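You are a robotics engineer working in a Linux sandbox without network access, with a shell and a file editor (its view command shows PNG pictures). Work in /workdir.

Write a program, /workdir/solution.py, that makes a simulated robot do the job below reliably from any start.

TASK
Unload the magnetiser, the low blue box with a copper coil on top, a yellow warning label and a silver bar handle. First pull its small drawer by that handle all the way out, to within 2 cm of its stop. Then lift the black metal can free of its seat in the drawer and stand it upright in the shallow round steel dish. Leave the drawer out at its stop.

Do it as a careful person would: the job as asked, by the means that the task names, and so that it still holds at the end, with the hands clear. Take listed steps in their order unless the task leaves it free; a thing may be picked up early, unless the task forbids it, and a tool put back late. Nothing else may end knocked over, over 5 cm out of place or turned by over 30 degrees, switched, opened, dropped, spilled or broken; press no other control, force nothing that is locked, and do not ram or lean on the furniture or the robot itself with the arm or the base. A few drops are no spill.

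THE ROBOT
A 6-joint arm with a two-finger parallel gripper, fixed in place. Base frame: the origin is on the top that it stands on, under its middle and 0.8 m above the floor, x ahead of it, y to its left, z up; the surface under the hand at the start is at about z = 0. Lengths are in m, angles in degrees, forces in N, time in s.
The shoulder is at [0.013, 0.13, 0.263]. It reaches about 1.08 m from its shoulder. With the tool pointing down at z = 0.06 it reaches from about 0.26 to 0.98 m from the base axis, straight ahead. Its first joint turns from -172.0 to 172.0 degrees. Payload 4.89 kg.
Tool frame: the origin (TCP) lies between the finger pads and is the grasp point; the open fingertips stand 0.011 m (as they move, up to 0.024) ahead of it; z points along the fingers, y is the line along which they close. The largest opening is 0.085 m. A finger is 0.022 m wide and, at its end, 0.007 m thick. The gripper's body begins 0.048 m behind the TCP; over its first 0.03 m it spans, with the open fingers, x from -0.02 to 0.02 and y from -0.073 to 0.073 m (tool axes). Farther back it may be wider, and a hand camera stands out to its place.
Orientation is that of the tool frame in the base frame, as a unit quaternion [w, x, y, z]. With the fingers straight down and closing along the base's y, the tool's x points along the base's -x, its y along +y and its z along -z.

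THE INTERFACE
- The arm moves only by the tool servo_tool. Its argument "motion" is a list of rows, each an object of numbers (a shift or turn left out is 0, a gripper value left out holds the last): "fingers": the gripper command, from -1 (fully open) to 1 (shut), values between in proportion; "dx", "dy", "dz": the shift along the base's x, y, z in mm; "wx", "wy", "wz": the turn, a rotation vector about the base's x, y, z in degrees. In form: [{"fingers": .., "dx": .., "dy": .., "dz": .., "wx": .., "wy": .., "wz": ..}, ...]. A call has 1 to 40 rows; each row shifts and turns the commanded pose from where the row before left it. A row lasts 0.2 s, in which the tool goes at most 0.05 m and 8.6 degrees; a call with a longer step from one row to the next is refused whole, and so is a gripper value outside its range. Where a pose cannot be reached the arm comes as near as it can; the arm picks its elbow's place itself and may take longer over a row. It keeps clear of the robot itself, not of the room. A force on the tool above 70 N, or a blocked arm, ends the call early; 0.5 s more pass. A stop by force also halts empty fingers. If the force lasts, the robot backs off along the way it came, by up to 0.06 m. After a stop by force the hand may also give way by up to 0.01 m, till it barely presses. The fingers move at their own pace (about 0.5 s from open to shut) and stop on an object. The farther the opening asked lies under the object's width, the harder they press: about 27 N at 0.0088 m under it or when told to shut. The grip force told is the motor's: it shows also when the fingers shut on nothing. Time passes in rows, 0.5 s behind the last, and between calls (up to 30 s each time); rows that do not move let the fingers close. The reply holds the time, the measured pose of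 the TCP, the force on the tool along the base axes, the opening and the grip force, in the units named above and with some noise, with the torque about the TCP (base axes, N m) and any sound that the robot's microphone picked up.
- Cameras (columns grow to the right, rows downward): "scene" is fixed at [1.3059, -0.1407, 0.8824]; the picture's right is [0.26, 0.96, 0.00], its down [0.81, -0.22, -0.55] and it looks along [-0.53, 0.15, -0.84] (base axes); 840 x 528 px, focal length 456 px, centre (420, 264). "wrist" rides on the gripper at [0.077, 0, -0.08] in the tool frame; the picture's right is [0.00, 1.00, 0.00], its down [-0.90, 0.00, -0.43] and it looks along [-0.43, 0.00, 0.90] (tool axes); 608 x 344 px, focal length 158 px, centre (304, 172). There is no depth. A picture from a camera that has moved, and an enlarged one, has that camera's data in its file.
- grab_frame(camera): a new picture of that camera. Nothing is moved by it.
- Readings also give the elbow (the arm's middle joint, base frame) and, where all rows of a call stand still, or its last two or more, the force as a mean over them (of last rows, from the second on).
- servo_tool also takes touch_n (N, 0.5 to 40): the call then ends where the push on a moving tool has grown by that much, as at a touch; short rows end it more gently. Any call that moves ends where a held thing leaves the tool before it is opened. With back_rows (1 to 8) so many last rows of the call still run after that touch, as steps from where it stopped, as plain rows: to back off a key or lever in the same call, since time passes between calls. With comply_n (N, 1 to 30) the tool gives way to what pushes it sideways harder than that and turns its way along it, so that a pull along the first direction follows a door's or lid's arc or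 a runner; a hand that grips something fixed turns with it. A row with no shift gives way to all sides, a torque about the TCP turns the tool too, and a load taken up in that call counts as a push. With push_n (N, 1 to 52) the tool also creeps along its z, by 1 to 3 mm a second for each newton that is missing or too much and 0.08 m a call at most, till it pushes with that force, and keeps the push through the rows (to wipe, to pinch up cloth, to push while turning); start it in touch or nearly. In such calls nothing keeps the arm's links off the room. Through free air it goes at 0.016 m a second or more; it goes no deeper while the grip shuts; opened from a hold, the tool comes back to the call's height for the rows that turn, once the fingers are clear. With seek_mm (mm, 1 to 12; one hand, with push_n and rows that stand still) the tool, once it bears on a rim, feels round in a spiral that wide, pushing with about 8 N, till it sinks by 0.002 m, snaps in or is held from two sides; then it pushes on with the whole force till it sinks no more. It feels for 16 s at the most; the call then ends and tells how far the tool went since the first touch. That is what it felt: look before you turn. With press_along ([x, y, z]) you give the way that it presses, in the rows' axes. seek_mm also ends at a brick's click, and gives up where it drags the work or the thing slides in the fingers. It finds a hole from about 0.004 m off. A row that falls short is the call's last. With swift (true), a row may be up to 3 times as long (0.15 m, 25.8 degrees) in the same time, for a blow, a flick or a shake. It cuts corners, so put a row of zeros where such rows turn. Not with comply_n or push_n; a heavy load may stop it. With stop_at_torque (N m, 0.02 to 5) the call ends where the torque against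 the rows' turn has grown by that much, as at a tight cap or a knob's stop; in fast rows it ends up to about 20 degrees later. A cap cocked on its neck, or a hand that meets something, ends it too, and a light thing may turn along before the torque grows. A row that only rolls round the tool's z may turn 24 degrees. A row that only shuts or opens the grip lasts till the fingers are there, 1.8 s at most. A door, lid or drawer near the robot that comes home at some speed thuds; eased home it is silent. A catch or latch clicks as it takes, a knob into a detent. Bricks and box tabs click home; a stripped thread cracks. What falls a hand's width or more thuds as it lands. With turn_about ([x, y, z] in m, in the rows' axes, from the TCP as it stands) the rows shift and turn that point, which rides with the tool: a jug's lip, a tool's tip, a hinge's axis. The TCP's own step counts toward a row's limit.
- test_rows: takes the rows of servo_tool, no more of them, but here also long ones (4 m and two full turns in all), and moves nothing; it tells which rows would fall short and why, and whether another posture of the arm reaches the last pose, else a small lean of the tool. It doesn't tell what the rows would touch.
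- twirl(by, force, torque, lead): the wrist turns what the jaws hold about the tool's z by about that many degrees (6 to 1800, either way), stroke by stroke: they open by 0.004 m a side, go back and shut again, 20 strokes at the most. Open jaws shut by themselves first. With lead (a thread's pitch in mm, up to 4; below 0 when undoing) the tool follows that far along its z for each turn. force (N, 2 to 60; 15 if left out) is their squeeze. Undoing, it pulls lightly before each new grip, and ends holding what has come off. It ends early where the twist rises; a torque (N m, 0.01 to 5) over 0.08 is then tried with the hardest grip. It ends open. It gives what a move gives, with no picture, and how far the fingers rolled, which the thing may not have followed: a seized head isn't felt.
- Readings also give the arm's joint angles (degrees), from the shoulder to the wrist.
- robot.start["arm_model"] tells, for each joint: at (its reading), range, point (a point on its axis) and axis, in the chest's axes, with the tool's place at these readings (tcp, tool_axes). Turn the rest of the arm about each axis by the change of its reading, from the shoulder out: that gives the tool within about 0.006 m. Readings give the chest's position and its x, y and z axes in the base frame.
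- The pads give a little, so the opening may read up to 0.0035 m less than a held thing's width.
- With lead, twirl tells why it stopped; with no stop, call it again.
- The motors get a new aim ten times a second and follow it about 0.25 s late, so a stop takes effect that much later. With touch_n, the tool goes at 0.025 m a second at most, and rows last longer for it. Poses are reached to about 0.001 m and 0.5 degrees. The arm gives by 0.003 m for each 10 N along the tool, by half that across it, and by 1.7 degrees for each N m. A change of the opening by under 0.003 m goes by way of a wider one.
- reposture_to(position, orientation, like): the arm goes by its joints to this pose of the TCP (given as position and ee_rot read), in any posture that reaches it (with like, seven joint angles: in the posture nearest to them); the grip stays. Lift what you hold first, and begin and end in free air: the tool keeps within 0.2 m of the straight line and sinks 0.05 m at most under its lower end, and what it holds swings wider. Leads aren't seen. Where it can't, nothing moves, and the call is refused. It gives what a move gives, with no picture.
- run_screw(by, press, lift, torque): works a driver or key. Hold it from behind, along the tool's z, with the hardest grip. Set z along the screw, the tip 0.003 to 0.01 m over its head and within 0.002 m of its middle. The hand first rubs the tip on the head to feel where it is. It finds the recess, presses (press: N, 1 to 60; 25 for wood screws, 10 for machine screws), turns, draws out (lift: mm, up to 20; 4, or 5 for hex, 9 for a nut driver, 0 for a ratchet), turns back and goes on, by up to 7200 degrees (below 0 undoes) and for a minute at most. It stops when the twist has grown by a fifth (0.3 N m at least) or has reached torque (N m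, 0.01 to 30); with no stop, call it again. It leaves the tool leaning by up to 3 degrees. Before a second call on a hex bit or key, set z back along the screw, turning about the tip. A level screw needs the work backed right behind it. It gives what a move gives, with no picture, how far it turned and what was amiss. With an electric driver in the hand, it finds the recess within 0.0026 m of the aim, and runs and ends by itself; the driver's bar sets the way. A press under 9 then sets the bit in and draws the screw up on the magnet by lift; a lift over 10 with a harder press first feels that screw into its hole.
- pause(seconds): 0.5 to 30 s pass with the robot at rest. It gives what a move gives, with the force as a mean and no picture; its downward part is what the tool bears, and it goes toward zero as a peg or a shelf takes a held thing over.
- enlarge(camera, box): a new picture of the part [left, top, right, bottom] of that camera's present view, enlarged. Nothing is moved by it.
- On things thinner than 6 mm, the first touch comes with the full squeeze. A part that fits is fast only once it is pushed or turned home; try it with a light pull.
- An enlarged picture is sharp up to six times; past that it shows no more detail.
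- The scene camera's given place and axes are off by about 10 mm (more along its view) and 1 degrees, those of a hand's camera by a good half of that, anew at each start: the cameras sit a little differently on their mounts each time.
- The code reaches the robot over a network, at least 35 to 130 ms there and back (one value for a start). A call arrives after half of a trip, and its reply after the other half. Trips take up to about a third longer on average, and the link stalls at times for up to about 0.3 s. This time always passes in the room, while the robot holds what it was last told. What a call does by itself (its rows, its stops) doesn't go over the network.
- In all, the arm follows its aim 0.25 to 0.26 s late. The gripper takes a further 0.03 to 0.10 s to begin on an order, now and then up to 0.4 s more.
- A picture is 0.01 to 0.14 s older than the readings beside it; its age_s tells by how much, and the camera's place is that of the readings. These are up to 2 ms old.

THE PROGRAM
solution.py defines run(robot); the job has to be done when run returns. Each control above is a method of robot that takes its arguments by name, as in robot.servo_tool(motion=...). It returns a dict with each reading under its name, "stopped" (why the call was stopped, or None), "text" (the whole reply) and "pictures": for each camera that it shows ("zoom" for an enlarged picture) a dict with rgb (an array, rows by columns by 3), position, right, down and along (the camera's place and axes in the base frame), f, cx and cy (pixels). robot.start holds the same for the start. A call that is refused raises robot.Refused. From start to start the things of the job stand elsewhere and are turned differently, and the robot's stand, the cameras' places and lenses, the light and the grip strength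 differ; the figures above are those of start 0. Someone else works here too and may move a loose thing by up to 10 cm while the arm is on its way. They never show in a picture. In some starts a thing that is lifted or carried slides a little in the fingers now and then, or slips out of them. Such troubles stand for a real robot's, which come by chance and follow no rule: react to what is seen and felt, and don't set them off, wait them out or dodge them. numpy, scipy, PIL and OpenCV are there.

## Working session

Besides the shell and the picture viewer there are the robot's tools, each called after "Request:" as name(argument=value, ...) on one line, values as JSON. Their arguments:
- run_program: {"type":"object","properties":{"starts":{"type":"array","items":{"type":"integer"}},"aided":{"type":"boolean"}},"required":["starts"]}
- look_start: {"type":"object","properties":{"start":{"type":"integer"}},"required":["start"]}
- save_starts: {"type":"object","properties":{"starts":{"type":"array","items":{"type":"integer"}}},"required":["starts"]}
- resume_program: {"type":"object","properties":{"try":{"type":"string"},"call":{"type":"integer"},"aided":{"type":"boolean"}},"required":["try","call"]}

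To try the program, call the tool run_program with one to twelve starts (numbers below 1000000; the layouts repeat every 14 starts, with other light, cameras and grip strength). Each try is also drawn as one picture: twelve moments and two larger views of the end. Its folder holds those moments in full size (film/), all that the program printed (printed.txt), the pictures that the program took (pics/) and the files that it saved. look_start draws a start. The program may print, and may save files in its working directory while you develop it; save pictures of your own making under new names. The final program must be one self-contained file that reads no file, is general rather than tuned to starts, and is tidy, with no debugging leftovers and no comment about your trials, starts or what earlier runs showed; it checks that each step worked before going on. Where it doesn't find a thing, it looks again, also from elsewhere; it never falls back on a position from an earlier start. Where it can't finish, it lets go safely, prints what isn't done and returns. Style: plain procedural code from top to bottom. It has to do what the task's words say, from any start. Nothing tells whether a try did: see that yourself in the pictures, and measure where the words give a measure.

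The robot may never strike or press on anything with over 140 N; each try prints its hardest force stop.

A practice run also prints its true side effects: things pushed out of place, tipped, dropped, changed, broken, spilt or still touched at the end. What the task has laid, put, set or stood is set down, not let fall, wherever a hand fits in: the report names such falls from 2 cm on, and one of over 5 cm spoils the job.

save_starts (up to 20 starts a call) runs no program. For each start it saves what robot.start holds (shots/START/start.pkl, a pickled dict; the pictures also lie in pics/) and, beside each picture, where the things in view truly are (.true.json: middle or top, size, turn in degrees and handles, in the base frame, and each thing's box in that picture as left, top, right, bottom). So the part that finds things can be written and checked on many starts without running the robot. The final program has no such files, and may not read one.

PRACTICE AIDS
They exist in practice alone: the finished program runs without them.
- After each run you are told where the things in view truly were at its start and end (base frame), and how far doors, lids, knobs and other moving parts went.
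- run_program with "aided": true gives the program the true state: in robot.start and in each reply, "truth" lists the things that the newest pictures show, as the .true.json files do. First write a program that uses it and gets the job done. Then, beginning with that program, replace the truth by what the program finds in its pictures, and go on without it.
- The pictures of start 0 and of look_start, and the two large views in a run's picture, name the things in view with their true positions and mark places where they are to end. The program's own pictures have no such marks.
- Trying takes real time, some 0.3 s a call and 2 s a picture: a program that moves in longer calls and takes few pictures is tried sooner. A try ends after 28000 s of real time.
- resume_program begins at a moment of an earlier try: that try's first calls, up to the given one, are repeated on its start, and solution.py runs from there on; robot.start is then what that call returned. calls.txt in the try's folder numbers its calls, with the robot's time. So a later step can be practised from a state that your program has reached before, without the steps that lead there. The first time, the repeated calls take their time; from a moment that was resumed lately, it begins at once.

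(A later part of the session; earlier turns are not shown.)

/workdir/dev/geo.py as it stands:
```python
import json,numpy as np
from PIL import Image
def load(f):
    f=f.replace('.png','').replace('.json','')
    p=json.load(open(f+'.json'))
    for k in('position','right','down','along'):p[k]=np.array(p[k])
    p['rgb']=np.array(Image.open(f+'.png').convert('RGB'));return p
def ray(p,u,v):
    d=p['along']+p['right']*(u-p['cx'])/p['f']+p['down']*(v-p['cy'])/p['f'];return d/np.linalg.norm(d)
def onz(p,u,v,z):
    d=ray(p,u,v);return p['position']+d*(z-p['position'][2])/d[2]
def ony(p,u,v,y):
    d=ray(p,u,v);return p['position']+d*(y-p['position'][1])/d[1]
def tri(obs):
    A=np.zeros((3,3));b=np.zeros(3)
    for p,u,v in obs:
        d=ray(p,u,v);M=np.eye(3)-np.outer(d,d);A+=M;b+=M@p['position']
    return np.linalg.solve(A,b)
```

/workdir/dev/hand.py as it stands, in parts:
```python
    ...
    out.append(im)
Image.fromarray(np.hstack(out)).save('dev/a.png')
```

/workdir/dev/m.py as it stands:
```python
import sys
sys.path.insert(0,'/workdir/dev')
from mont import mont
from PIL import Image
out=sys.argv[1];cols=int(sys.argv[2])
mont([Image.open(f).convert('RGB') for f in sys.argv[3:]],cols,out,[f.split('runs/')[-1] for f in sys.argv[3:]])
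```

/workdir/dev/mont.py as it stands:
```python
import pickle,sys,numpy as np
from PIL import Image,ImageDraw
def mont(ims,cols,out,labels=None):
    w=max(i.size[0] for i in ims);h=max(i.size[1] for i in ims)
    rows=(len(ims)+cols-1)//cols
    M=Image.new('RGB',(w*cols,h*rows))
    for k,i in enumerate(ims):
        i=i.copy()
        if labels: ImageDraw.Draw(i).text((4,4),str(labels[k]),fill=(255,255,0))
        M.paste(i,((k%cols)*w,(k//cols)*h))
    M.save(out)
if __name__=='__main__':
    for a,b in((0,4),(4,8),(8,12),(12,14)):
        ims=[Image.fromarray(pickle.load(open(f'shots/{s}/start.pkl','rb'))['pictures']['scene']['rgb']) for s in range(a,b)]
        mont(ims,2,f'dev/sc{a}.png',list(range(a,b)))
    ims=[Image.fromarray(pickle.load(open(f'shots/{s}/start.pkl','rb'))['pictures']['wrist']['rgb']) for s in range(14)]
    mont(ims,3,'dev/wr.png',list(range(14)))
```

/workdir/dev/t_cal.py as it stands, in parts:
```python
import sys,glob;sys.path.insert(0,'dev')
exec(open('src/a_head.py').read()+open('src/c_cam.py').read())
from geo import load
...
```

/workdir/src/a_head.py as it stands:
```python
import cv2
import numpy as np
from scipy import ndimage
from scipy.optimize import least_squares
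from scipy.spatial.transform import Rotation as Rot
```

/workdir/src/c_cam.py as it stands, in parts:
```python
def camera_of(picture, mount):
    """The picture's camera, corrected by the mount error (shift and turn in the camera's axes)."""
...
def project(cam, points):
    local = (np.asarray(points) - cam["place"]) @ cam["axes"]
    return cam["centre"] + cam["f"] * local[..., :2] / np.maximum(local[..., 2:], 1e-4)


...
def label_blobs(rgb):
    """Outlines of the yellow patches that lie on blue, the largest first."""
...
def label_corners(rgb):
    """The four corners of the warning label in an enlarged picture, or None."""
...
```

```bash
cd /workdir; cat > dev/t_model.py <<'E'
import sys,glob;sys.path.insert(0,'dev')
exec(open('src/a_head.py').read()+open('src/c_cam.py').read())
from geo import load
from PIL import Image
from mont import mont
O=np.array([0.6613,0.1372,0]);mount=np.array([0.0046,-0.0016,0.0065,-0.0055,-0.011,-0.0014])
def box(x,y,z):
    P=np.array([[a,b,c] for a in x for b in y for c in z]);return [(P[i],P[i^k]) for i in range(8) for k in(1,2,4) if i<i^k]
def circ(x,y,z,r):
    a=np.linspace(0,2*np.pi,25);P=np.c_[x+r*np.cos(a),y+r*np.sin(a),z+0*a];return list(zip(P[:-1],P[1:]))
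def edges(out):
    E=box((-0.083,0.083),(-out,0.008-out),(0.014,0.153))+box((-0.083,0.083),(0.01,0.215),(0.012,0.156))+circ(0,0.105,0.245,0.063)+circ(0,0.105,0.156,0.055)
    E+=box((0.15,0.39),(0.043,0.26),(0.012,0.28))+box((-0.11,0.42),(-0.022,0.27),(0,0.012))+box((-0.069,0.069),(0.008-out,0.215-out),(0.018,0.03))+box((-0.046,0.046),(-0.041-out,-out),(0.067,0.077))
    if out:E+=circ(0.66-O[0],0.031-O[1],0.115,0.03)+circ(0.66-O[0],0.031-O[1],0.03,0.03)+circ(0.816-O[0],-0.057-O[1],0.042,0.074)+circ(0.816-O[0],-0.057-O[1],0.0,0.062)
    return E
ims=[]
for n,out in(('003_wrist',0),('016_wrist',0),('013_wrist',0),('033_zoom',.17),('041_zoom',.17),('036_zoom',.17)):
    c=camera_of(load('runs/005_start12/pics/'+n),mount);k=1.5
    im=c['rgb']
    if 'wrist' in n:
        im=cv2.resize(im[40:270,100:508],None,fx=2.25,fy=2.25,interpolation=cv2.INTER_CUBIC);T=lambda p:(p-[100,40]+.5)*2.25-.5
    else: im=cv2.resize(im,None,fx=1.5,fy=1.5);T=lambda p:(p+.5)*1.5-.5
    for a,b in edges(out):
        p=T(project(c,np.array([a,b])+O))
        if np.abs(p).max()<5000:cv2.line(im,tuple((p[0]*16).astype(int)),tuple((p[1]*16).astype(int)),(255,0,255),1,cv2.LINE_AA,4)
    ims.append(Image.fromarray(im))
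mont(ims,2,'dev/a.png')
E
python3 dev/t_model.py
```

```text
(no output)
```

View /workdir/dev/a.png

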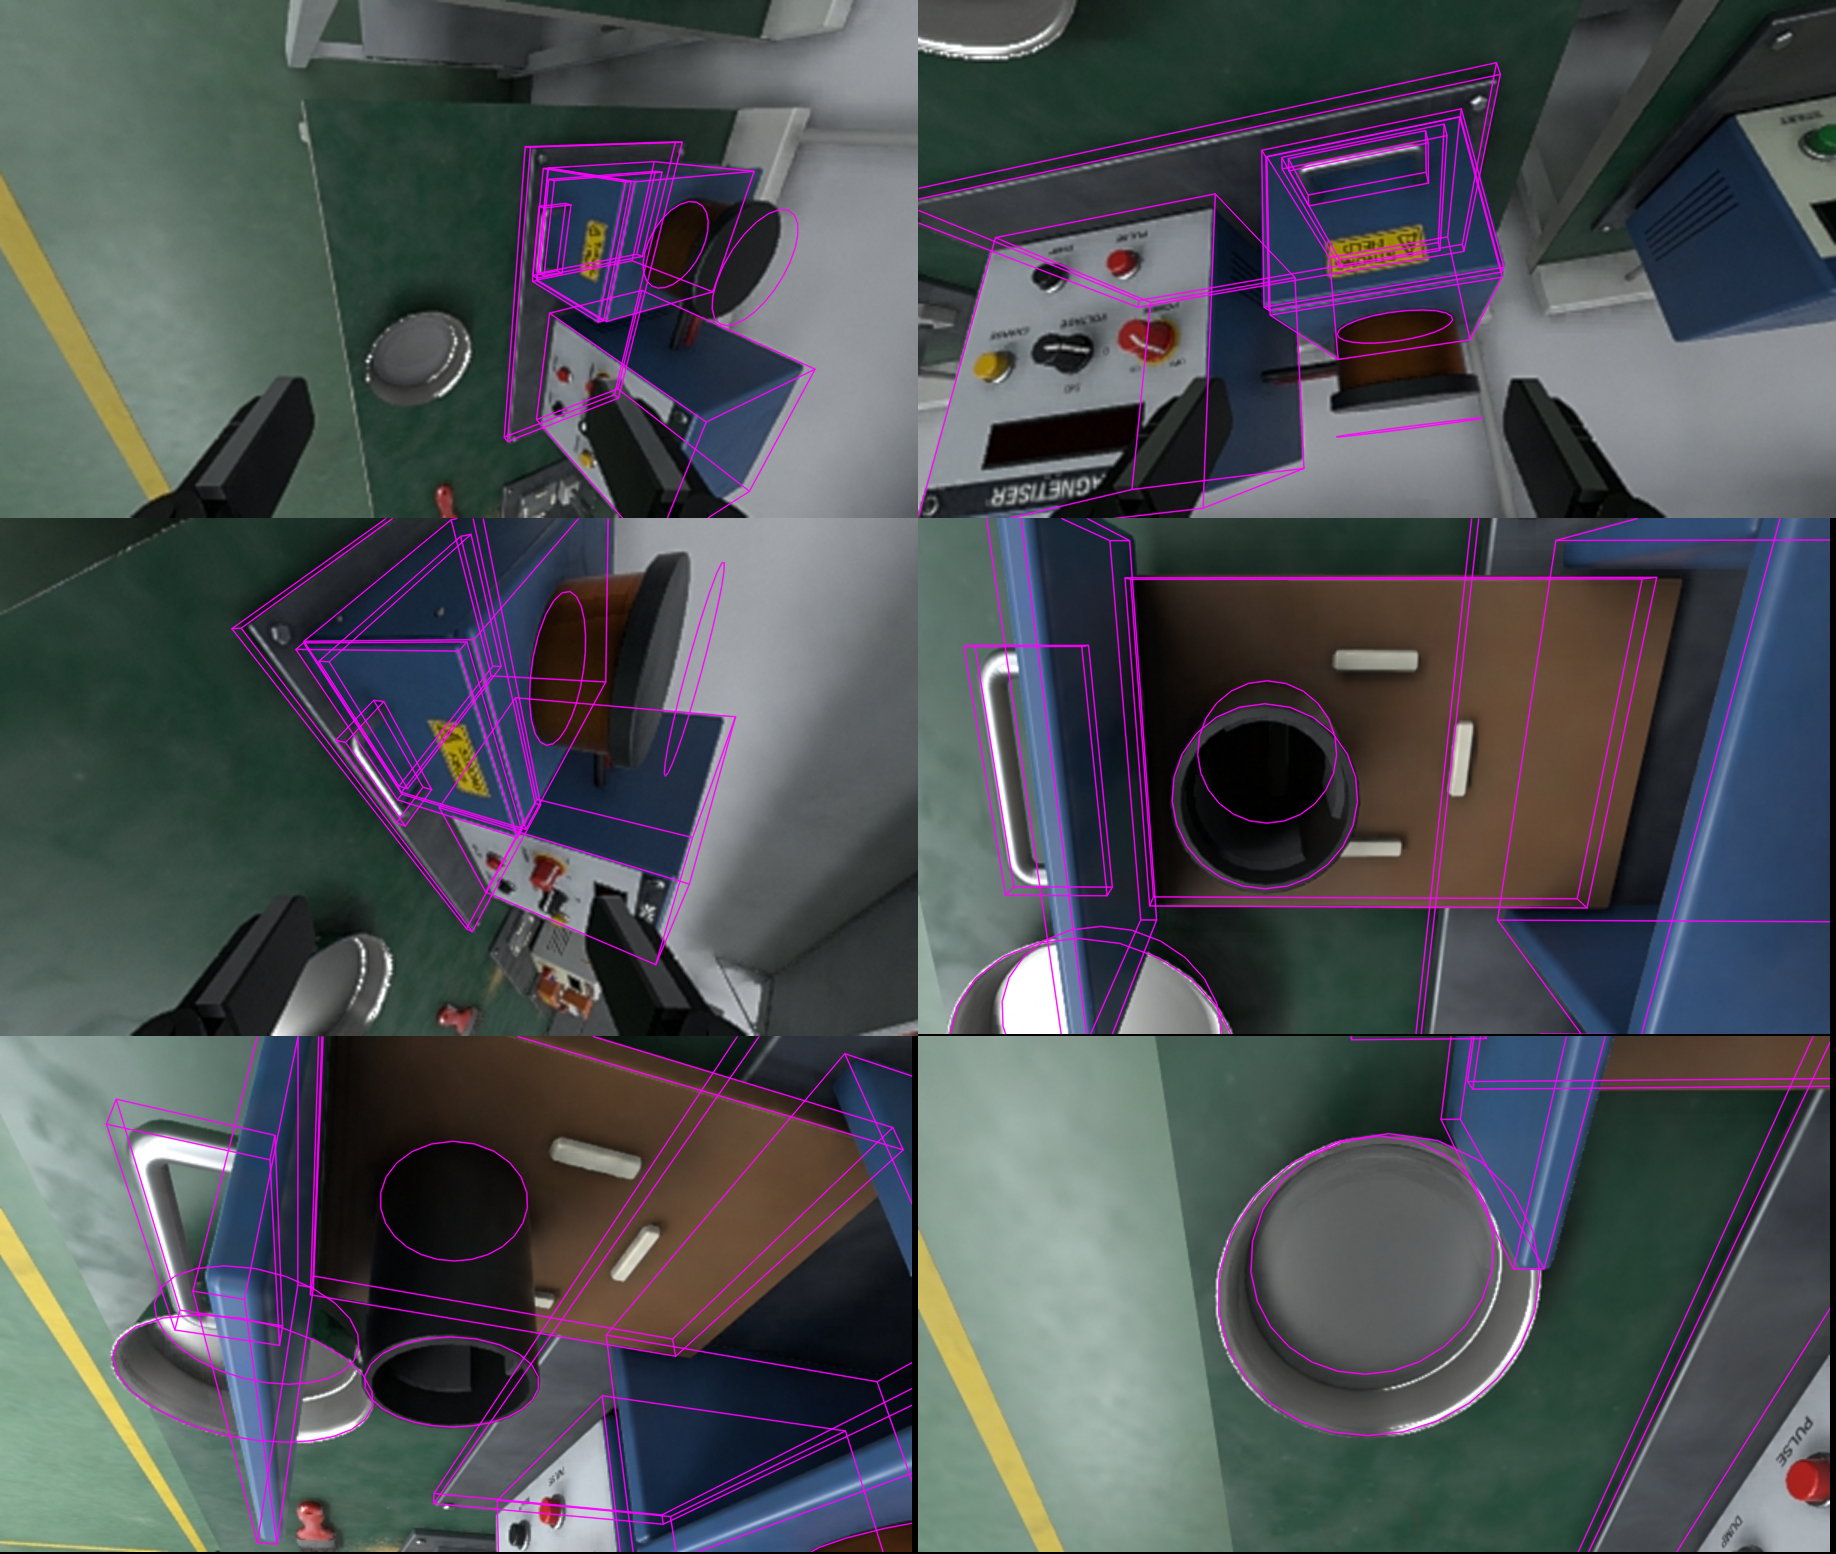

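```bash
cd /workdir; cat > src/a_head.py <<'E'
"""Unload the magnetiser: pull its drawer out to the stop, then stand the can in the steel dish.

Everything is found with the hand camera. The warning label gives the magnetiser's place and,
seen from several sides, the camera's mount error. Lengths are in m, angles in degrees.
"""
import cv2
import numpy as np
from scipy import ndimage
from scipy.optimize import least_squares
from scipy.spatial.transform import Rotation as Rot

UP = np.array([0.0, 0.0, 1.0])
OPENING = 0.085
TRAVEL_HEIGHT = 0.37

# The magnetiser's own frame: origin on the bench under the middle of the label with the drawer
# shut, x to the right as one faces it, y into the machine, z up.
LABEL_SIZE = (0.070, 0.028)
LABEL_TO_BAR = np.array([0.0, -0.036, -0.052])


class NotDone(Exception):
    """A step could not be finished."""
E
cat > src/b_move.py <<'E'
# ---------------------------------------------------------------- moving

def attitude(heading, lean, roll=0.0):
    """Tool leaning from straight down toward a heading; without roll the camera is on its low side."""
    return Rot.from_euler("ZYZ", [heading, 180.0 - lean, roll], degrees=True)


def tool_pose(job):
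    w, x, y, z = job.reading["ee_rot"]
    return np.array(job.reading["position"]), Rot.from_quat([x, y, z, w])


def rows_between(start, end, step):
    shift = (end[0] - start[0]) * 1000.0
    turn = (end[1] * start[1].inv()).as_rotvec(degrees=True)
    count = int(max(np.linalg.norm(shift) / (1000.0 * step), np.linalg.norm(turn) / min(7.5, 250 * step))) + 1
    values = (np.concatenate([shift, turn]) / count).tolist()
    return [dict(zip(("dx", "dy", "dz", "wx", "wy", "wz"), values)) for _ in range(count)]


def move(job, position, rotation=None, step=0.04, touch=None):
    """Go straight to a pose, `step` per row. True if nothing stopped the tool on its way."""
    start = tool_pose(job)
    rows = rows_between(start, (np.array(position), start[1] if rotation is None else rotation), step)
    rows += [{}, {}]
    options = {"touch_n": touch} if touch else {}
    for first in range(0, len(rows), 40):
        job.reading = job.robot.servo_tool(motion=rows[first:first + 40], **options)
        if job.reading["stopped"]:
            return False
    return True


def set_fingers(job, width):
    """Ask for an opening (0 grips) and return the one that is reached."""
    job.reading = job.robot.servo_tool(motion=[{"fingers": 1.0 - 2.0 * width / OPENING}, {}])
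    return job.reading["grip_width"]
E
cat >> src/c_cam.py <<'E'


def look(job, target=None, reach=0.0):
    """A hand camera picture: the whole view, or enlarged to show `reach` around a target point."""
    if target is None:
        return job.robot.grab_frame(camera="wrist")["pictures"]["wrist"]
    first = camera_of(job.robot.start["pictures"]["wrist"], job.mount)
    position, rotation = tool_pose(job)
    turn = rotation * job.first_pose[1].inv()
    cam = dict(first, place=position + turn.apply(first["place"] - job.first_pose[0]),
               axes=turn.as_matrix() @ first["axes"])
    size = np.array(cam["rgb"].shape[1::-1], float)
    depth = max((target - cam["place"]) @ cam["axes"][:, 2], 0.02)
    half = size / 2 * np.clip(2 * cam["f"] * reach / depth / size[1], 1 / 6, 1)
    middle = np.clip(project(cam, target), half, size - half)
    box = np.concatenate([middle - half, middle + half]).round().astype(int).tolist()
    return job.robot.enlarge(camera="wrist", box=box)["pictures"]["zoom"]
E
cat > dev/stage1.py <<'E'
from types import SimpleNamespace

def label_model(label):
    """Corners of the label from its middle, turn (radians), width and height."""
    across = np.array([np.cos(label[3]), np.sin(label[3]), 0.0]) * label[4]
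    return label[:3] + np.array([[-1, -1], [1, -1], [1, 1], [-1, 1]]) / 2 @ np.array([across, UP * label[5]])


def label_from_one_view(cam, corners):
    """The upright label of known size that explains the corners, or None."""
    rays = np.column_stack([(corners - cam["centre"]) / cam["f"], np.ones(4)]) @ cam["axes"].T
    sight = rays.mean(axis=0)
    guess = np.append(cam["place"] + 0.35 * sight, np.arctan2(-sight[0], sight[1]))
    if cv2.contourArea(corners.astype(np.float32), oriented=True) > 0:
        corners = corners[::-1]
    fits = [least_squares(lambda p, k=k: (project(cam, label_model(np.append(p, LABEL_SIZE)))
                                          - np.roll(corners, k, axis=0)).ravel(), guess, x_scale=0.1)
            for k in range(4)]
    best = min(fits, key=lambda fit: fit.cost)
    if np.abs(best.fun).max() > 0.04 * np.ptp(corners, axis=0).max() or not 0.08 < best.x[2] < 0.17:
        return None
    return np.append(best.x, LABEL_SIZE)


def search_label(job):
    """Look over the bench from one place after another for the yellow label on the blue drawer."""
    for x, y, heading in ((0.60, -0.15, 90), (0.75, -0.20, 90), (0.45, -0.30, 45), (0.50, 0.10, 0), (0.60, 0.15, -90)):
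        move(job, [x, y, TRAVEL_HEIGHT], attitude(heading, 25, heading))
        cam = camera_of(look(job), job.mount)
        for blob in label_blobs(cam["rgb"])[:4]:
            ray = cam["axes"] @ np.append((blob.mean(axis=0) - cam["centre"]) / cam["f"], 1.0)
            zoom = camera_of(look(job, cam["place"] + ray, np.ptp(blob, axis=0).max() / cam["f"]), job.mount)
            corners = label_corners(zoom["rgb"])
            label = None if corners is None else label_from_one_view(zoom, corners)
            if label is not None:
                return label
    raise NotDone("the magnetiser was not found")


def fit_label_and_mount(label, views):
    """The label's pose and size and the camera's mount error that agree best with all views."""
    def misfit(p):
        errors = []
        for picture, corners in views:
            cam = camera_of(picture, p[6:])
            errors.append((project(cam, label_model(p[:6])) - corners).ravel() / cam["f"] / 0.001)
        return np.concatenate(errors + [p[6:9] / 0.01, p[9:] / 0.02, (p[4:6] - LABEL_SIZE) / 0.001])

    fit = least_squares(misfit, np.append(label, np.zeros(6)), x_scale=0.01, loss="soft_l1")
    return fit.x[:6], fit.x[6:], np.sqrt(np.mean(fit.fun ** 2))


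def measure_magnetiser(job, label):
    """View the label from several sides to place it exactly and to calibrate the hand camera."""
    views = []
    facing = 90 + np.degrees(label[3])
    for heading, lean, roll, distance in ((0, 35, 150, 0.19), (0, 25, 90, 0.25), (-30, 55, 90, 0.17), (0, 45, 10, 0.17), (0, 40, 90, 0.14)):
        rotation = attitude(facing + heading, lean, roll)
        move(job, label[:3] - rotation.apply(UP) * distance, rotation)
        picture = look(job, label[:3], 0.06)
        corners = label_corners(picture["rgb"])
        if corners is not None:
            expected = project(camera_of(picture, job.mount), label_model(label))
            expected += corners.mean(axis=0) - expected.mean(axis=0)
            orders = [np.roll(corners[::way], k, axis=0) for way in (1, -1) for k in range(4)]
            views.append((picture, min(orders, key=lambda order: np.abs(order - expected).sum())))
    return fit_label_and_mount(label,views),len(views)

def run(robot):
    import json
    job=SimpleNamespace(robot=robot,reading=robot.start,mount=np.zeros(6))
    job.first_pose=tool_pose(job)
    log={}
    def truth(tag):
        log[tag]=[(t['name'],t['centre']) for t in job.reading['truth'] if t['name'] in('magnet can','steel parts dish','magnetiser drawer')]
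    truth('start')
    move(job,np.append(job.first_pose[0][:2],TRAVEL_HEIGHT))
    label=search_label(job);log['label0']=label.tolist()
    (label,job.mount,err),n=measure_magnetiser(job,label);log['label']=label.tolist();log['mount']=job.mount.tolist();log['err']=[err,n]
    M=Rot.from_euler('z',label[3]);h=label[:3]+M.apply(LABEL_TO_BAR)
    R=attitude(90+np.degrees(label[3]),35,90);z=R.apply(UP)
    set_fingers(job,0.028)
    move(job,h-z*0.05,R)
    ok=move(job,h-z*0.002,R,step=0.005,touch=8)
    w=set_fingers(job,0);p0=tool_pose(job)[0];log['grip']=[ok,w,job.reading['mean force']]
    move(job,p0+M.apply([0,-0.25,0]),step=0.005,touch=15)
    log['travel']=(tool_pose(job)[0]-p0).tolist()
    set_fingers(job,0.028)
    move(job,tool_pose(job)[0]-z*0.08)
    move(job,[h[0],-0.08,0.27],attitude(0,0));set_fingers(job,0.085)
    seat=h+[0,-0.03,0]
    move(job,[h[0]+0.03,0.05,0.27]);look(job);look(job,seat,0.11)
    move(job,[h[0]-0.03,0.05,0.25],attitude(0,20));look(job,seat,0.11);truth('can')
    move(job,[0.87,-0.03,0.30],attitude(0,10));look(job);truth('dish')
    D=np.array([c for n,c in log['dish'] if 'dish' in n][0]);look(job,D,0.12);truth('dish')
    json.dump(log,open('log.json','w'))
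E
cat src/a_head.py src/b_move.py src/c_cam.py dev/stage1.py > solution.py
```

```text
(no output)
```

Request:
run_program(starts=[1,2,3,4,5,6,7,8,9,10,11,13], aided=true)

```text
start 1: the program ran to its end; ended at 50 s after 31 calls; force stops 0; side effects: magnet can was dragged, not carried; picture: runs/006_start1/film.png
truly, at the start (base frame, m): magnetiser drawer middle [0.66, 0.21, 0.048], slid to 0.0 (shut 0.0, open 0.17); steel parts dish middle [1.003, 0.047, 0.021], turned -20.0 degrees; balancing machine start button middle [0.297, 0.182, 0.074], slid to -0.0 (shut 0.0, open 0.006); balancing machine power switch middle [0.223, 0.174, 0.074], turned to -0.0 degrees (shut 0.0, open 90.0)
truly, at the end (base frame, m): magnetiser drawer middle [0.66, 0.04, 0.048], slid to 0.1699 (shut 0.0, open 0.17); magnet can middle [0.66, 0.075, 0.073], turned 90.0 degrees; steel parts dish middle [1.003, 0.047, 0.021], turned -20.0 degrees; magnetiser power switch middle [0.856, 0.164, 0.152], turned to -0.0 degrees (shut 0.0, open 90.0); magnetiser voltage dial middle [0.93, 0.164, 0.152], turned to -0.0 degrees (shut 0.0, open 180.0); magnetiser charge button middle [1.004, 0.172, 0.152], slid to -0.0 (shut 0.0, open 0.006); magnetiser pulse button middle [0.893, 0.172, 0.074], slid to -0.0 (shut 0.0, open 0.006); magnetiser dump button middle [0.967, 0.172, 0.074], slid to -0.0 (shut 0.0, open 0.006)
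truly, parts that move: magnetiser drawer slides from 0 (shut) to 170 (open) mm: 0 at the start, 0 to 169.9 on the way, 169.9 at the end; balancing machine start button slides from 0 (shut) to 6 (open) mm: -0 at the start, -0 to -0 on the way, -0 at the end; balancing machine power switch turns from 0 (shut) to 90 (open) degrees: -0 at the start, -0 to -0 on the way, -0 at the end; magnetiser power switch turns from 0 (shut) to 90 (open) degrees: -0 at the start, -0 to -0 on the way, -0 at the end; magnetiser voltage dial turns from 0 (shut) to 180 (open) degrees: -0 at the start, -0 to -0 on the way, -0 at the end; magnetiser pulse button slides from 0 (shut) to 6 (open) mm: -0 at the start, -0 to -0 on the way, -0 at the end; magnetiser charge button slides from 0 (shut) to 6 (open) mm: -0 at the start, -0 to -0 on the way, -0 at the end; magnetiser dump button slides from 0 (shut) to 6 (open) mm: -0 at the start, -0 to -0 on the way, -0 at the end

start 2: the program ran to its end; ended at 47 s after 31 calls; force stops 0; side effects: magnet can was dragged, not carried; picture: runs/006_start2/film.png
truly, at the start (base frame, m): magnetiser drawer middle [0.66, 0.21, 0.048], slid to 0.0 (shut 0.0, open 0.17); steel parts dish middle [0.952, -0.006, 0.021], turned 168.0 degrees; balancing machine start button middle [0.297, 0.182, 0.074], slid to -0.0 (shut 0.0, open 0.006); balancing machine power switch middle [0.223, 0.174, 0.074], turned to -0.0 degrees (shut 0.0, open 90.0); armature middle [0.2, -0.03, 0.02], turned 7.0 degrees; balancing machine hood middle [-0.01, 0.2, 0.096], turned to -0.0 degrees (shut 0.0, open 100.0)
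truly, at the end (base frame, m): magnetiser drawer middle [0.66, 0.04, 0.048], slid to 0.17 (shut 0.0, open 0.17); magnet can middle [0.66, 0.075, 0.073], turned 90.0 degrees; steel parts dish middle [0.952, -0.006, 0.021], turned 168.0 degrees; magnetiser power switch middle [0.856, 0.164, 0.152], turned to -0.0 degrees (shut 0.0, open 90.0); magnetiser voltage dial middle [0.93, 0.164, 0.152], turned to -0.0 degrees (shut 0.0, open 180.0); magnetiser charge button middle [1.004, 0.172, 0.152], slid to -0.0 (shut 0.0, open 0.006); magnetiser pulse button middle [0.893, 0.172, 0.074], slid to -0.0 (shut 0.0, open 0.006); magnetiser dump button middle [0.967, 0.172, 0.074], slid to -0.0 (shut 0.0, open 0.006)
truly, parts that move: magnetiser drawer slides from 0 (shut) to 170 (open) mm: 0 at the start, 0 to 170 on the way, 170 at the end; balancing machine start button slides from 0 (shut) to 6 (open) mm: -0 at the start, -0 to -0 on the way, -0 at the end; balancing machine power switch turns from 0 (shut) to 90 (open) degrees: -0 at the start, -0 to -0 on the way, -0 at the end; balancing machine hood turns from 0 (shut) to 100 (open) degrees: -0 at the start, -0 to -0 on the way, -0 at the end; magnetiser power switch turns from 0 (shut) to 90 (open) degrees: -0 at the start, -0 to -0 on the way, -0 at the end; magnetiser voltage dial turns from 0 (shut) to 180 (open) degrees: -0 at the start, -0 to -0 on the way, -0 at the end; magnetiser pulse button slides from 0 (shut) to 6 (open) mm: -0 at the start, -0 to -0 on the way, -0 at the end; magnetiser charge button slides from 0 (shut) to 6 (open) mm: -0 at the start, -0 to -0 on the way, -0 at the end

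start 3: the program ran to its end; ended at 46 s after 31 calls; force stops 0; side effects: magnet can was dragged, not carried; picture: runs/006_start3/film.png
truly, at the start (base frame, m): magnetiser drawer middle [0.66, 0.21, 0.048], slid to 0.0 (shut 0.0, open 0.17); steel parts dish middle [1.024, 0.027, 0.021], turned -97.0 degrees
truly, at the end (base frame, m): magnetiser drawer middle [0.66, 0.04, 0.048], slid to 0.17 (shut 0.0, open 0.17); magnet can middle [0.688, 0.073, 0.073], turned 153.0 degrees; steel parts dish middle [1.024, 0.027, 0.021], turned -97.0 degrees; magnetiser power switch middle [0.856, 0.165, 0.152], turned to -0.0 degrees (shut 0.0, open 90.0); magnetiser voltage dial middle [0.93, 0.165, 0.152], turned to -0.0 degrees (shut 0.0, open 180.0); magnetiser charge button middle [1.004, 0.173, 0.152], slid to -0.0 (shut 0.0, open 0.006); magnetiser pulse button middle [0.893, 0.173, 0.074], slid to -0.0 (shut 0.0, open 0.006); magnetiser dump button middle [0.967, 0.173, 0.074], slid to -0.0 (shut 0.0, open 0.006)
truly, parts that move: magnetiser drawer slides from 0 (shut) to 170 (open) mm: 0 at the start, 0 to 170 on the way, 170 at the end; magnetiser power switch turns from 0 (shut) to 90 (open) degrees: -0 at the start, -0 to -0 on the way, -0 at the end; magnetiser voltage dial turns from 0 (shut) to 180 (open) degrees: -0 at the start, -0 to -0 on the way, -0 at the end; magnetiser pulse button slides from 0 (shut) to 6 (open) mm: -0 at the start, -0 to -0 on the way, -0 at the end; magnetiser charge button slides from 0 (shut) to 6 (open) mm: -0 at the start, -0 to -0 on the way, -0 at the end; magnetiser dump button slides from 0 (shut) to 6 (open) mm: -0 at the start, -0 to -0 on the way, -0 at the end; balancing machine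 start button slides from 0 (shut) to 6 (open) mm: -0 at the start, -0 to -0 on the way, -0 at the end; balancing machine power switch turns from 0 (shut) to 90 (open) degrees: -0 at the start, -0 to -0 on the way, -0 at the end

start 4: the program ran to its end; ended at 46 s after 31 calls; force stops 0; side effects: magnet can was dragged, not carried; picture: runs/006_start4/film.png
truly, at the start (base frame, m): magnetiser drawer middle [0.66, 0.21, 0.048], slid to 0.0 (shut 0.0, open 0.17); steel parts dish middle [0.914, 0.002, 0.021], turned 47.0 degrees; balancing machine start button middle [0.297, 0.183, 0.074], slid to -0.0 (shut 0.0, open 0.006); balancing machine power switch middle [0.223, 0.175, 0.074], turned to -0.0 degrees (shut 0.0, open 90.0); armature middle [0.2, -0.03, 0.02], turned 7.0 degrees; magnetiser power switch middle [0.856, 0.165, 0.152], turned to -0.0 degrees (shut 0.0, open 90.0)
truly, at the end (base frame, m): magnetiser drawer middle [0.66, 0.04, 0.048], slid to 0.17 (shut 0.0, open 0.17); magnet can middle [0.662, 0.098, 0.073], turned 127.0 degrees; steel parts dish middle [0.914, 0.002, 0.021], turned 47.0 degrees; magnetiser power switch middle [0.856, 0.165, 0.152], turned to -0.0 degrees (shut 0.0, open 90.0); magnetiser voltage dial middle [0.93, 0.165, 0.152], turned to -0.0 degrees (shut 0.0, open 180.0); magnetiser charge button middle [1.004, 0.173, 0.152], slid to -0.0 (shut 0.0, open 0.006); magnetiser pulse button middle [0.893, 0.173, 0.074], slid to -0.0 (shut 0.0, open 0.006); magnetiser dump button middle [0.967, 0.173, 0.074], slid to -0.0 (shut 0.0, open 0.006)
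truly, parts that move: magnetiser drawer slides from 0 (shut) to 170 (open) mm: 0 at the start, 0 to 170 on the way, 170 at the end; balancing machine start button slides from 0 (shut) to 6 (open) mm: -0 at the start, -0 to -0 on the way, -0 at the end; balancing machine power switch turns from 0 (shut) to 90 (open) degrees: -0 at the start, -0 to -0 on the way, -0 at the end; magnetiser power switch turns from 0 (shut) to 90 (open) degrees: -0 at the start, -0 to -0 on the way, -0 at the end; magnetiser voltage dial turns from 0 (shut) to 180 (open) degrees: -0 at the start, -0 to -0 on the way, -0 at the end; magnetiser pulse button slides from 0 (shut) to 6 (open) mm: -0 at the start, -0 to -0 on the way, -0 at the end; magnetiser charge button slides from 0 (shut) to 6 (open) mm: -0 at the start, -0 to -0 on the way, -0 at the end; magnetiser dump button slides from 0 (shut) to 6 (open) mm: -0 at the start, -0 to -0 on the way, -0 at the end

start 5: the program ran to its end; ended at 46 s after 31 calls; force stops 0; side effects: magnet can was dragged, not carried; picture: runs/006_start5/film.png
truly, at the start (base frame, m): magnetiser drawer middle [0.66, 0.21, 0.048], slid to 0.0 (shut 0.0, open 0.17); steel parts dish middle [1.01, 0.013, 0.021], turned 90.0 degrees; armature middle [0.2, -0.03, 0.02], turned 7.0 degrees; balancing machine start button middle [0.297, 0.183, 0.074], slid to -0.0 (shut 0.0, open 0.006); balancing machine power switch middle [0.223, 0.175, 0.074], turned to -0.0 degrees (shut 0.0, open 90.0)
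truly, at the end (base frame, m): magnetiser drawer middle [0.66, 0.04, 0.048], slid to 0.17 (shut 0.0, open 0.17); magnet can middle [0.653, 0.105, 0.073], turned -2.0 degrees; steel parts dish middle [1.01, 0.013, 0.021], turned 90.0 degrees; magnetiser power switch middle [0.856, 0.165, 0.152], turned to -0.0 degrees (shut 0.0, open 90.0); magnetiser voltage dial middle [0.93, 0.165, 0.152], turned to -0.0 degrees (shut 0.0, open 180.0); magnetiser charge button middle [1.004, 0.173, 0.152], slid to -0.0 (shut 0.0, open 0.006); magnetiser pulse button middle [0.893, 0.173, 0.074], slid to -0.0 (shut 0.0, open 0.006); magnetiser dump button middle [0.967, 0.173, 0.074], slid to -0.0 (shut 0.0, open 0.006)
truly, parts that move: magnetiser drawer slides from 0 (shut) to 170 (open) mm: 0 at the start, 0 to 170 on the way, 170 at the end; balancing machine start button slides from 0 (shut) to 6 (open) mm: -0 at the start, -0 to -0 on the way, -0 at the end; balancing machine power switch turns from 0 (shut) to 90 (open) degrees: -0 at the start, -0 to -0 on the way, -0 at the end; magnetiser power switch turns from 0 (shut) to 90 (open) degrees: -0 at the start, -0 to -0 on the way, -0 at the end; magnetiser voltage dial turns from 0 (shut) to 180 (open) degrees: -0 at the start, -0 to -0 on the way, -0 at the end; magnetiser charge button slides from 0 (shut) to 6 (open) mm: -0 at the start, -0 to -0 on the way, -0 at the end; magnetiser dump button slides from 0 (shut) to 6 (open) mm: -0 at the start, -0 to -0 on the way, -0 at the end; magnetiser pulse button slides from 0 (shut) to 6 (open) mm: -0 at the start, -0 to -0 on the way, -0 at the end

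start 6: the program ran to its end; ended at 47 s after 31 calls; force stops 0; side effects: magnet can was dragged, not carried; picture: runs/006_start6/film.png
truly, at the start (base frame, m): magnetiser drawer middle [0.66, 0.21, 0.048], slid to 0.0 (shut 0.0, open 0.17); steel parts dish middle [1.065, -0.001, 0.021], turned -140.0 degrees
truly, at the end (base frame, m): magnetiser drawer middle [0.66, 0.04, 0.048], slid to 0.17 (shut 0.0, open 0.17); magnet can middle [0.669, 0.119, 0.073], turned 14.0 degrees; steel parts dish middle [1.065, -0.001, 0.021], turned -140.0 degrees; magnetiser power switch middle [0.856, 0.165, 0.152], turned to -0.0 degrees (shut 0.0, open 90.0); magnetiser voltage dial middle [0.93, 0.165, 0.152], turned to -0.0 degrees (shut 0.0, open 180.0); magnetiser charge button middle [1.004, 0.173, 0.152], slid to -0.0 (shut 0.0, open 0.006); magnetiser pulse button middle [0.893, 0.173, 0.074], slid to -0.0 (shut 0.0, open 0.006); magnetiser dump button middle [0.967, 0.173, 0.074], slid to -0.0 (shut 0.0, open 0.006)
truly, parts that move: magnetiser drawer slides from 0 (shut) to 170 (open) mm: 0 at the start, 0 to 170 on the way, 170 at the end; magnetiser power switch turns from 0 (shut) to 90 (open) degrees: -0 at the start, -0 to -0 on the way, -0 at the end; magnetiser voltage dial turns from 0 (shut) to 180 (open) degrees: -0 at the start, -0 to -0 on the way, -0 at the end; magnetiser pulse button slides from 0 (shut) to 6 (open) mm: -0 at the start, -0 to -0 on the way, -0 at the end; magnetiser charge button slides from 0 (shut) to 6 (open) mm: -0 at the start, -0 to -0 on the way, -0 at the end; magnetiser dump button slides from 0 (shut) to 6 (open) mm: -0 at the start, -0 to -0 on the way, -0 at the end; balancing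 machine power switch turns from 0 (shut) to 90 (open) degrees: -0 at the start, -0 to -0 on the way, -0 at the end

start 7: the program ran to its end; ended at 46 s after 31 calls; force stops 0; side effects: magnet can was dragged, not carried; picture: runs/006_start7/film.png
truly, at the start (base frame, m): magnetiser drawer middle [0.66, 0.21, 0.048], slid to 0.0 (shut 0.0, open 0.17); steel parts dish middle [0.982, 0.002, 0.021], turned -148.0 degrees; armature middle [0.2, -0.03, 0.02], turned 7.0 degrees
truly, at the end (base frame, m): magnetiser drawer middle [0.66, 0.04, 0.048], slid to 0.17 (shut 0.0, open 0.17); magnet can middle [0.66, 0.075, 0.073], turned 90.0 degrees; steel parts dish middle [0.982, 0.002, 0.021], turned -148.0 degrees; magnetiser power switch middle [0.856, 0.165, 0.152], turned to -0.0 degrees (shut 0.0, open 90.0); magnetiser voltage dial middle [0.93, 0.165, 0.152], turned to -0.0 degrees (shut 0.0, open 180.0); magnetiser charge button middle [1.004, 0.173, 0.152], slid to -0.0 (shut 0.0, open 0.006); magnetiser pulse button middle [0.893, 0.173, 0.074], slid to -0.0 (shut 0.0, open 0.006); magnetiser dump button middle [0.967, 0.173, 0.074], slid to -0.0 (shut 0.0, open 0.006)
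truly, parts that move: magnetiser drawer slides from 0 (shut) to 170 (open) mm: 0 at the start, 0 to 170 on the way, 170 at the end; magnetiser power switch turns from 0 (shut) to 90 (open) degrees: -0 at the start, -0 to -0 on the way, -0 at the end; magnetiser voltage dial turns from 0 (shut) to 180 (open) degrees: -0 at the start, -0 to -0 on the way, -0 at the end; magnetiser charge button slides from 0 (shut) to 6 (open) mm: -0 at the start, -0 to -0 on the way, -0 at the end; magnetiser pulse button slides from 0 (shut) to 6 (open) mm: -0 at the start, -0 to -0 on the way, -0 at the end; magnetiser dump button slides from 0 (shut) to 6 (open) mm: -0 at the start, -0 to -0 on the way, -0 at the end

start 8: the program ran to its end; ended at 46 s after 31 calls; force stops 0; side effects: magnet can was dragged, not carried; picture: runs/006_start8/film.png
truly, at the start (base frame, m): magnetiser drawer middle [0.66, 0.21, 0.048], slid to 0.0 (shut 0.0, open 0.17); steel parts dish middle [0.818, -0.015, 0.021], turned 142.0 degrees; armature middle [0.2, -0.03, 0.02], turned 7.0 degrees
truly, at the end (base frame, m): magnetiser drawer middle [0.66, 0.04, 0.048], slid to 0.17 (shut 0.0, open 0.17); magnet can middle [0.667, 0.044, 0.073], turned -93.0 degrees; steel parts dish middle [0.819, -0.016, 0.021], turned 144.0 degrees; magnetiser power switch middle [0.856, 0.165, 0.152], turned to -0.0 degrees (shut 0.0, open 90.0); magnetiser voltage dial middle [0.93, 0.165, 0.152], turned to -0.0 degrees (shut 0.0, open 180.0); magnetiser charge button middle [1.004, 0.173, 0.152], slid to -0.0 (shut 0.0, open 0.006); magnetiser pulse button middle [0.893, 0.173, 0.074], slid to -0.0 (shut 0.0, open 0.006); magnetiser dump button middle [0.967, 0.173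, 0.074], slid to -0.0 (shut 0.0, open 0.006); varnish brush middle [1.201, -0.08, 0.008], turned 5.0 degrees
truly, parts that move: magnetiser drawer slides from 0 (shut) to 170 (open) mm: 0 at the start, 0 to 170 on the way, 170 at the end; magnetiser power switch turns from 0 (shut) to 90 (open) degrees: -0 at the start, -0 to -0 on the way, -0 at the end; magnetiser voltage dial turns from 0 (shut) to 180 (open) degrees: -0 at the start, -0 to -0 on the way, -0 at the end; magnetiser pulse button slides from 0 (shut) to 6 (open) mm: -0 at the start, -0 to -0 on the way, -0 at the end; magnetiser charge button slides from 0 (shut) to 6 (open) mm: -0 at the start, -0 to -0 on the way, -0 at the end; magnetiser dump button slides from 0 (shut) to 6 (open) mm: -0 at the start, -0 to -0 on the way, -0 at the end; balancing machine start button slides from 0 (shut) to 6 (open) mm: -0 at the start, -0 to -0 on the way, -0 at the end; balancing machine power switch turns from 0 (shut) to 90 (open) degrees: -0 at the start, -0 to -0 on the way, -0 at the end

start 9: the program ran to its end; ended at 47 s after 31 calls; force stops 0; side effects: magnet can was dragged, not carried; picture: runs/006_start9/film.png
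truly, at the start (base frame, m): magnetiser drawer middle [0.71, 0.21, 0.048], slid to 0.0 (shut 0.0, open 0.17); steel parts dish middle [0.931, -0.043, 0.021], turned -15.0 degrees; armature middle [0.25, -0.03, 0.02], turned 7.0 degrees
truly, at the end (base frame, m): magnetiser drawer middle [0.71, 0.04, 0.048], slid to 0.17 (shut 0.0, open 0.17); magnet can middle [0.68, 0.075, 0.073], turned 39.0 degrees; steel parts dish middle [0.931, -0.043, 0.021], turned -15.0 degrees; magnetiser power switch middle [0.906, 0.165, 0.152], turned to -0.0 degrees (shut 0.0, open 90.0); magnetiser voltage dial middle [0.98, 0.165, 0.152], turned to -0.0 degrees (shut 0.0, open 180.0); magnetiser charge button middle [1.054, 0.173, 0.152], slid to -0.0 (shut 0.0, open 0.006); magnetiser pulse button middle [0.943, 0.173, 0.074], slid to -0.0 (shut 0.0, open 0.006); magnetiser dump button middle [1.017, 0.173, 0.074], slid to -0.0 (shut 0.0, open 0.006)
truly, parts that move: magnetiser drawer slides from 0 (shut) to 170 (open) mm: 0 at the start, 0 to 170 on the way, 170 at the end; magnetiser power switch turns from 0 (shut) to 90 (open) degrees: -0 at the start, -0 to -0 on the way, -0 at the end; magnetiser voltage dial turns from 0 (shut) to 180 (open) degrees: -0 at the start, -0 to -0 on the way, -0 at the end; balancing machine start button slides from 0 (shut) to 6 (open) mm: -0 at the start, -0 to -0 on the way, -0 at the end; magnetiser pulse button slides from 0 (shut) to 6 (open) mm: -0 at the start, -0 to -0 on the way, -0 at the end; magnetiser charge button slides from 0 (shut) to 6 (open) mm: -0 at the start, -0 to -0 on the way, -0 at the end; magnetiser dump button slides from 0 (shut) to 6 (open) mm: -0 at the start, -0 to -0 on the way, -0 at the end

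start 10: the program ran to its end; ended at 49 s after 31 calls; force stops 0; side effects: magnet can was dragged, not carried; picture: runs/006_start10/film.png
truly, at the start (base frame, m): magnetiser drawer middle [0.66, 0.21, 0.048], slid to 0.0 (shut 0.0, open 0.17); steel parts dish middle [0.894, -0.015, 0.021], turned 7.0 degrees; balancing machine start button middle [0.297, 0.183, 0.074], slid to -0.0 (shut 0.0, open 0.006); balancing machine power switch middle [0.223, 0.175, 0.074], turned to -0.0 degrees (shut 0.0, open 90.0); armature middle [0.2, -0.03, 0.02], turned 7.0 degrees; magnetiser power switch middle [0.856, 0.165, 0.152], turned to -0.0 degrees (shut 0.0, open 90.0); magnetiser pulse button middle [0.893, 0.173, 0.074], slid to -0.0 (shut 0.0, open 0.006)
truly, at the end (base frame, m): magnetiser drawer middle [0.66, 0.04, 0.048], slid to 0.17 (shut 0.0, open 0.17); magnet can middle [0.694, 0.073, 0.073], turned -175.0 degrees; steel parts dish middle [0.894, -0.015, 0.021], turned 7.0 degrees; magnetiser power switch middle [0.856, 0.165, 0.152], turned to -0.0 degrees (shut 0.0, open 90.0); magnetiser voltage dial middle [0.93, 0.165, 0.152], turned to -0.0 degrees (shut 0.0, open 180.0); magnetiser charge button middle [1.004, 0.173, 0.152], slid to -0.0 (shut 0.0, open 0.006); magnetiser pulse button middle [0.893, 0.173, 0.074], slid to -0.0 (shut 0.0, open 0.006); magnetiser dump button middle [0.967, 0.173, 0.074], slid to -0.0 (shut 0.0, open 0.006)
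truly, parts that move: magnetiser drawer slides from 0 (shut) to 170 (open) mm: 0 at the start, 0 to 170 on the way, 170 at the end; balancing machine start button slides from 0 (shut) to 6 (open) mm: -0 at the start, -0 to -0 on the way, -0 at the end; balancing machine power switch turns from 0 (shut) to 90 (open) degrees: -0 at the start, -0 to -0 on the way, -0 at the end; magnetiser power switch turns from 0 (shut) to 90 (open) degrees: -0 at the start, -0 to -0 on the way, -0 at the end; magnetiser pulse button slides from 0 (shut) to 6 (open) mm: -0 at the start, -0 to -0 on the way, -0 at the end; magnetiser voltage dial turns from 0 (shut) to 180 (open) degrees: -0 at the start, -0 to -0 on the way, -0 at the end; magnetiser charge button slides from 0 (shut) to 6 (open) mm: -0 at the start, -0 to -0 on the way, -0 at the end; magnetiser dump button slides from 0 (shut) to 6 (open) mm: -0 at the start, -0 to -0 on the way, -0 at the end

start 11: the program ran to its end; ended at 48 s after 31 calls; force stops 0; side effects: magnet can was dragged, not carried; picture: runs/006_start11/film.png
truly, at the start (base frame, m): magnetiser drawer middle [0.66, 0.21, 0.048], slid to 0.0 (shut 0.0, open 0.17); steel parts dish middle [0.839, 0.019, 0.021], turned -168.0 degrees; magnetiser power switch middle [0.856, 0.165, 0.152], turned to -0.0 degrees (shut 0.0, open 90.0); balancing machine start button middle [0.297, 0.183, 0.074], slid to -0.0 (shut 0.0, open 0.006); magnetiser voltage dial middle [0.93, 0.165, 0.152], turned to -0.0 degrees (shut 0.0, open 180.0); magnetiser pulse button middle [0.893, 0.173, 0.074], slid to -0.0 (shut 0.0, open 0.006); balancing machine power switch middle [0.223, 0.175, 0.074], turned to -0.0 degrees (shut 0.0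, open 90.0); magnetiser charge button middle [1.004, 0.173, 0.152], slid to -0.0 (shut 0.0, open 0.006)
truly, at the end (base frame, m): magnetiser drawer middle [0.66, 0.04, 0.048], slid to 0.17 (shut 0.0, open 0.17); magnet can middle [0.664, 0.118, 0.073], turned -56.0 degrees; steel parts dish middle [0.839, 0.019, 0.021], turned -168.0 degrees; magnetiser power switch middle [0.856, 0.165, 0.152], turned to -0.0 degrees (shut 0.0, open 90.0); magnetiser voltage dial middle [0.93, 0.165, 0.152], turned to -0.0 degrees (shut 0.0, open 180.0); magnetiser charge button middle [1.004, 0.173, 0.152], slid to -0.0 (shut 0.0, open 0.006); magnetiser pulse button middle [0.893, 0.173, 0.074], slid to -0.0 (shut 0.0, open 0.006); magnetiser dump button middle [0.967, 0.173, 0.074], slid to -0.0 (shut 0.0, open 0.006); varnish brush middle [1.193, -0.08, 0.008], turned 5.0 degrees
truly, parts that move: magnetiser drawer slides from 0 (shut) to 170 (open) mm: 0 at the start, 0 to 170 on the way, 170 at the end; magnetiser power switch turns from 0 (shut) to 90 (open) degrees: -0 at the start, -0 to -0 on the way, -0 at the end; balancing machine start button slides from 0 (shut) to 6 (open) mm: -0 at the start, -0 to -0 on the way, -0 at the end; magnetiser voltage dial turns from 0 (shut) to 180 (open) degrees: -0 at the start, -0 to -0 on the way, -0 at the end; magnetiser pulse button slides from 0 (shut) to 6 (open) mm: -0 at the start, -0 to -0 on the way, -0 at the end; balancing machine power switch turns from 0 (shut) to 90 (open) degrees: -0 at the start, -0 to -0 on the way, -0 at the end; magnetiser charge button slides from 0 (shut) to 6 (open) mm: -0 at the start, -0 to -0 on the way, -0 at the end; magnetiser dump button slides from 0 (shut) to 6 (open) mm: -0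 at the start, -0 to -0 on the way, -0 at the end

start 13: the program ran to its end; ended at 46 s after 31 calls; force stops 0; side effects: magnet can was dragged, not carried; picture: runs/006_start13/film.png
truly, at the start (base frame, m): magnetiser drawer middle [0.66, 0.21, 0.048], slid to 0.0 (shut 0.0, open 0.17); steel parts dish middle [0.919, -0.036, 0.021], turned -51.0 degrees; balancing machine start button middle [0.297, 0.182, 0.074], slid to -0.0 (shut 0.0, open 0.006); balancing machine power switch middle [0.223, 0.174, 0.074], turned to -0.0 degrees (shut 0.0, open 90.0); armature middle [0.2, -0.03, 0.02], turned 7.0 degrees; magnetiser power switch middle [0.856, 0.164, 0.152], turned to -0.0 degrees (shut 0.0, open 90.0)
truly, at the end (base frame, m): magnetiser drawer middle [0.66, 0.04, 0.048], slid to 0.17 (shut 0.0, open 0.17); magnet can middle [0.66, 0.075, 0.073], turned 90.0 degrees; steel parts dish middle [0.919, -0.036, 0.021], turned -51.0 degrees; magnetiser power switch middle [0.856, 0.164, 0.152], turned to -0.0 degrees (shut 0.0, open 90.0); magnetiser voltage dial middle [0.93, 0.164, 0.152], turned to -0.0 degrees (shut 0.0, open 180.0); magnetiser charge button middle [1.004, 0.172, 0.152], slid to -0.0 (shut 0.0, open 0.006); magnetiser pulse button middle [0.893, 0.172, 0.074], slid to -0.0 (shut 0.0, open 0.006); magnetiser dump button middle [0.967, 0.172, 0.074], slid to -0.0 (shut 0.0, open 0.006)
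truly, parts that move: magnetiser drawer slides from 0 (shut) to 170 (open) mm: 0 at the start, 0 to 170 on the way, 170 at the end; balancing machine start button slides from 0 (shut) to 6 (open) mm: -0 at the start, -0 to -0 on the way, -0 at the end; balancing machine power switch turns from 0 (shut) to 90 (open) degrees: -0 at the start, -0 to -0 on the way, -0 at the end; magnetiser power switch turns from 0 (shut) to 90 (open) degrees: -0 at the start, -0 to -0 on the way, -0 at the end; magnetiser voltage dial turns from 0 (shut) to 180 (open) degrees: -0 at the start, -0 to -0 on the way, -0 at the end; magnetiser pulse button slides from 0 (shut) to 6 (open) mm: -0 at the start, -0 to -0 on the way, -0 at the end; magnetiser charge button slides from 0 (shut) to 6 (open) mm: -0 at the start, -0 to -0 on the way, -0 at the end; magnetiser dump button slides from 0 (shut) to 6 (open) mm: -0 at the start, -0 to -0 on the way, -0 at the end
```

```bash
cd /workdir; python3 -c "
import json,numpy as np
np.set_printoptions(precision=4,suppress=True,linewidth=200)
for s in [1,2,3,4,5,6,7,8,9,10,11,13]:
    L=json.load(open(f'runs/006_start{s}/log.json'));print(s,np.array(L['label0'][:4]),np.array(L['label']),np.round(L['err'],2),L['grip'],np.array(L['travel']))
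"; ls runs/006_start1/pics/*.png | xargs -n1 basename | tr '\n' ' '
python3 dev/m.py dev/a.png 3 $(for s in 1 3 4 5 6 7 8 9 10 11 13 2; do ls runs/006_start$s/pics/*zoom.png | tail -2 | head -1; done)
```

```text
1 [0.6661 0.1306 0.1282 0.0065] [0.6595 0.1367 0.1241 0.0028 0.0702 0.0283] [0.38 5.  ] [True, 0.0104, [-0.25, -1.87, 0.13]] [-0.0001 -0.1699  0.0002]
2 [ 0.665   0.1355  0.1265 -0.003 ] [0.6607 0.1381 0.1247 0.0004 0.07   0.0283] [0.38 5.  ] [True, 0.0108, [-0.7, 0.92, 2.04]] [-0.0002 -0.1693 -0.0003]
3 [0.6588 0.1428 0.1238 0.0102] [ 0.66    0.1386  0.1246 -0.0024  0.0699  0.0282] [0.29 5.  ] [True, 0.0111, [-0.83, -0.16, 1.29]] [ 0.0002 -0.1699 -0.0001]
4 [0.6671 0.1297 0.1271 0.0074] [0.6612 0.1376 0.1245 0.0002 0.07   0.0283] [0.25 5.  ] [True, 0.0107, [-0.43, 1.19, 2.38]] [ 0.0002 -0.1693 -0.0006]
5 [ 0.6615  0.1339  0.13   -0.0079] [ 0.6597  0.138   0.1254 -0.0027  0.0703  0.0284] [0.3 5. ] [True, 0.0109, [-0.07, 1.75, 1.66]] [ 0.0001 -0.1691 -0.0001]
6 [ 0.6611  0.1282  0.1266 -0.0017] [0.6604 0.1385 0.1248 0.0014 0.0702 0.0283] [0.24 5.  ] [True, 0.0109, [0.29, 1.61, 1.94]] [ 0.0001 -0.1693  0.0001]
7 [0.6591 0.1347 0.1223 0.0108] [0.6607 0.1389 0.1243 0.004  0.07   0.0281] [0.48 5.  ] [True, 0.0103, [-0.07, -1.19, 0.09]] [-0.0001 -0.1699 -0.0002]
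8 [ 0.6538  0.1341  0.1178 -0.003 ] [0.6607 0.1376 0.1245 0.0005 0.07   0.0282] [0.4 5. ] [True, 0.0109, [-0.48, 1.02, 1.64]] [ 0.0002 -0.1695 -0.0001]
9 [ 0.7152  0.1336  0.1298 -0.0096] [ 0.7091  0.1382  0.1244 -0.0009  0.0702  0.0282] [0.49 5.  ] [True, 0.0102, [-0.37, 0.72, 1.32]] [ 0.0004 -0.1698  0.    ]
10 [ 0.6573  0.1285  0.1299 -0.0022] [ 0.6591  0.138   0.1246 -0.0006  0.0702  0.0283] [0.28 5.  ] [True, 0.0108, [0.2, 2.05, 2.63]] [ 0.0002 -0.1681  0.0002]
11 [ 0.652   0.136   0.1187 -0.0045] [0.6589 0.1384 0.1246 0.0028 0.0702 0.028 ] [0.68 5.  ] [True, 0.0104, [-0.13, -0.45, 0.46]] [ 0.0002 -0.1698  0.0001]
13 [ 0.6618  0.1363  0.1208 -0.0067] [ 0.6607  0.1378  0.1242 -0.0027  0.0702  0.0283] [0.44 5.  ] [True, 0.0109, [-0.22, 0.85, 1.42]] [-0.0003 -0.1698  0.0001]
000_scene.png 000_wrist.png 004_wrist.png 005_zoom.png 007_zoom.png 010_zoom.png 012_zoom.png 015_zoom.png 017_zoom.png 031_wrist.png 032_zoom.png 034_zoom.png 037_wrist.png 038_zoom.png 
```

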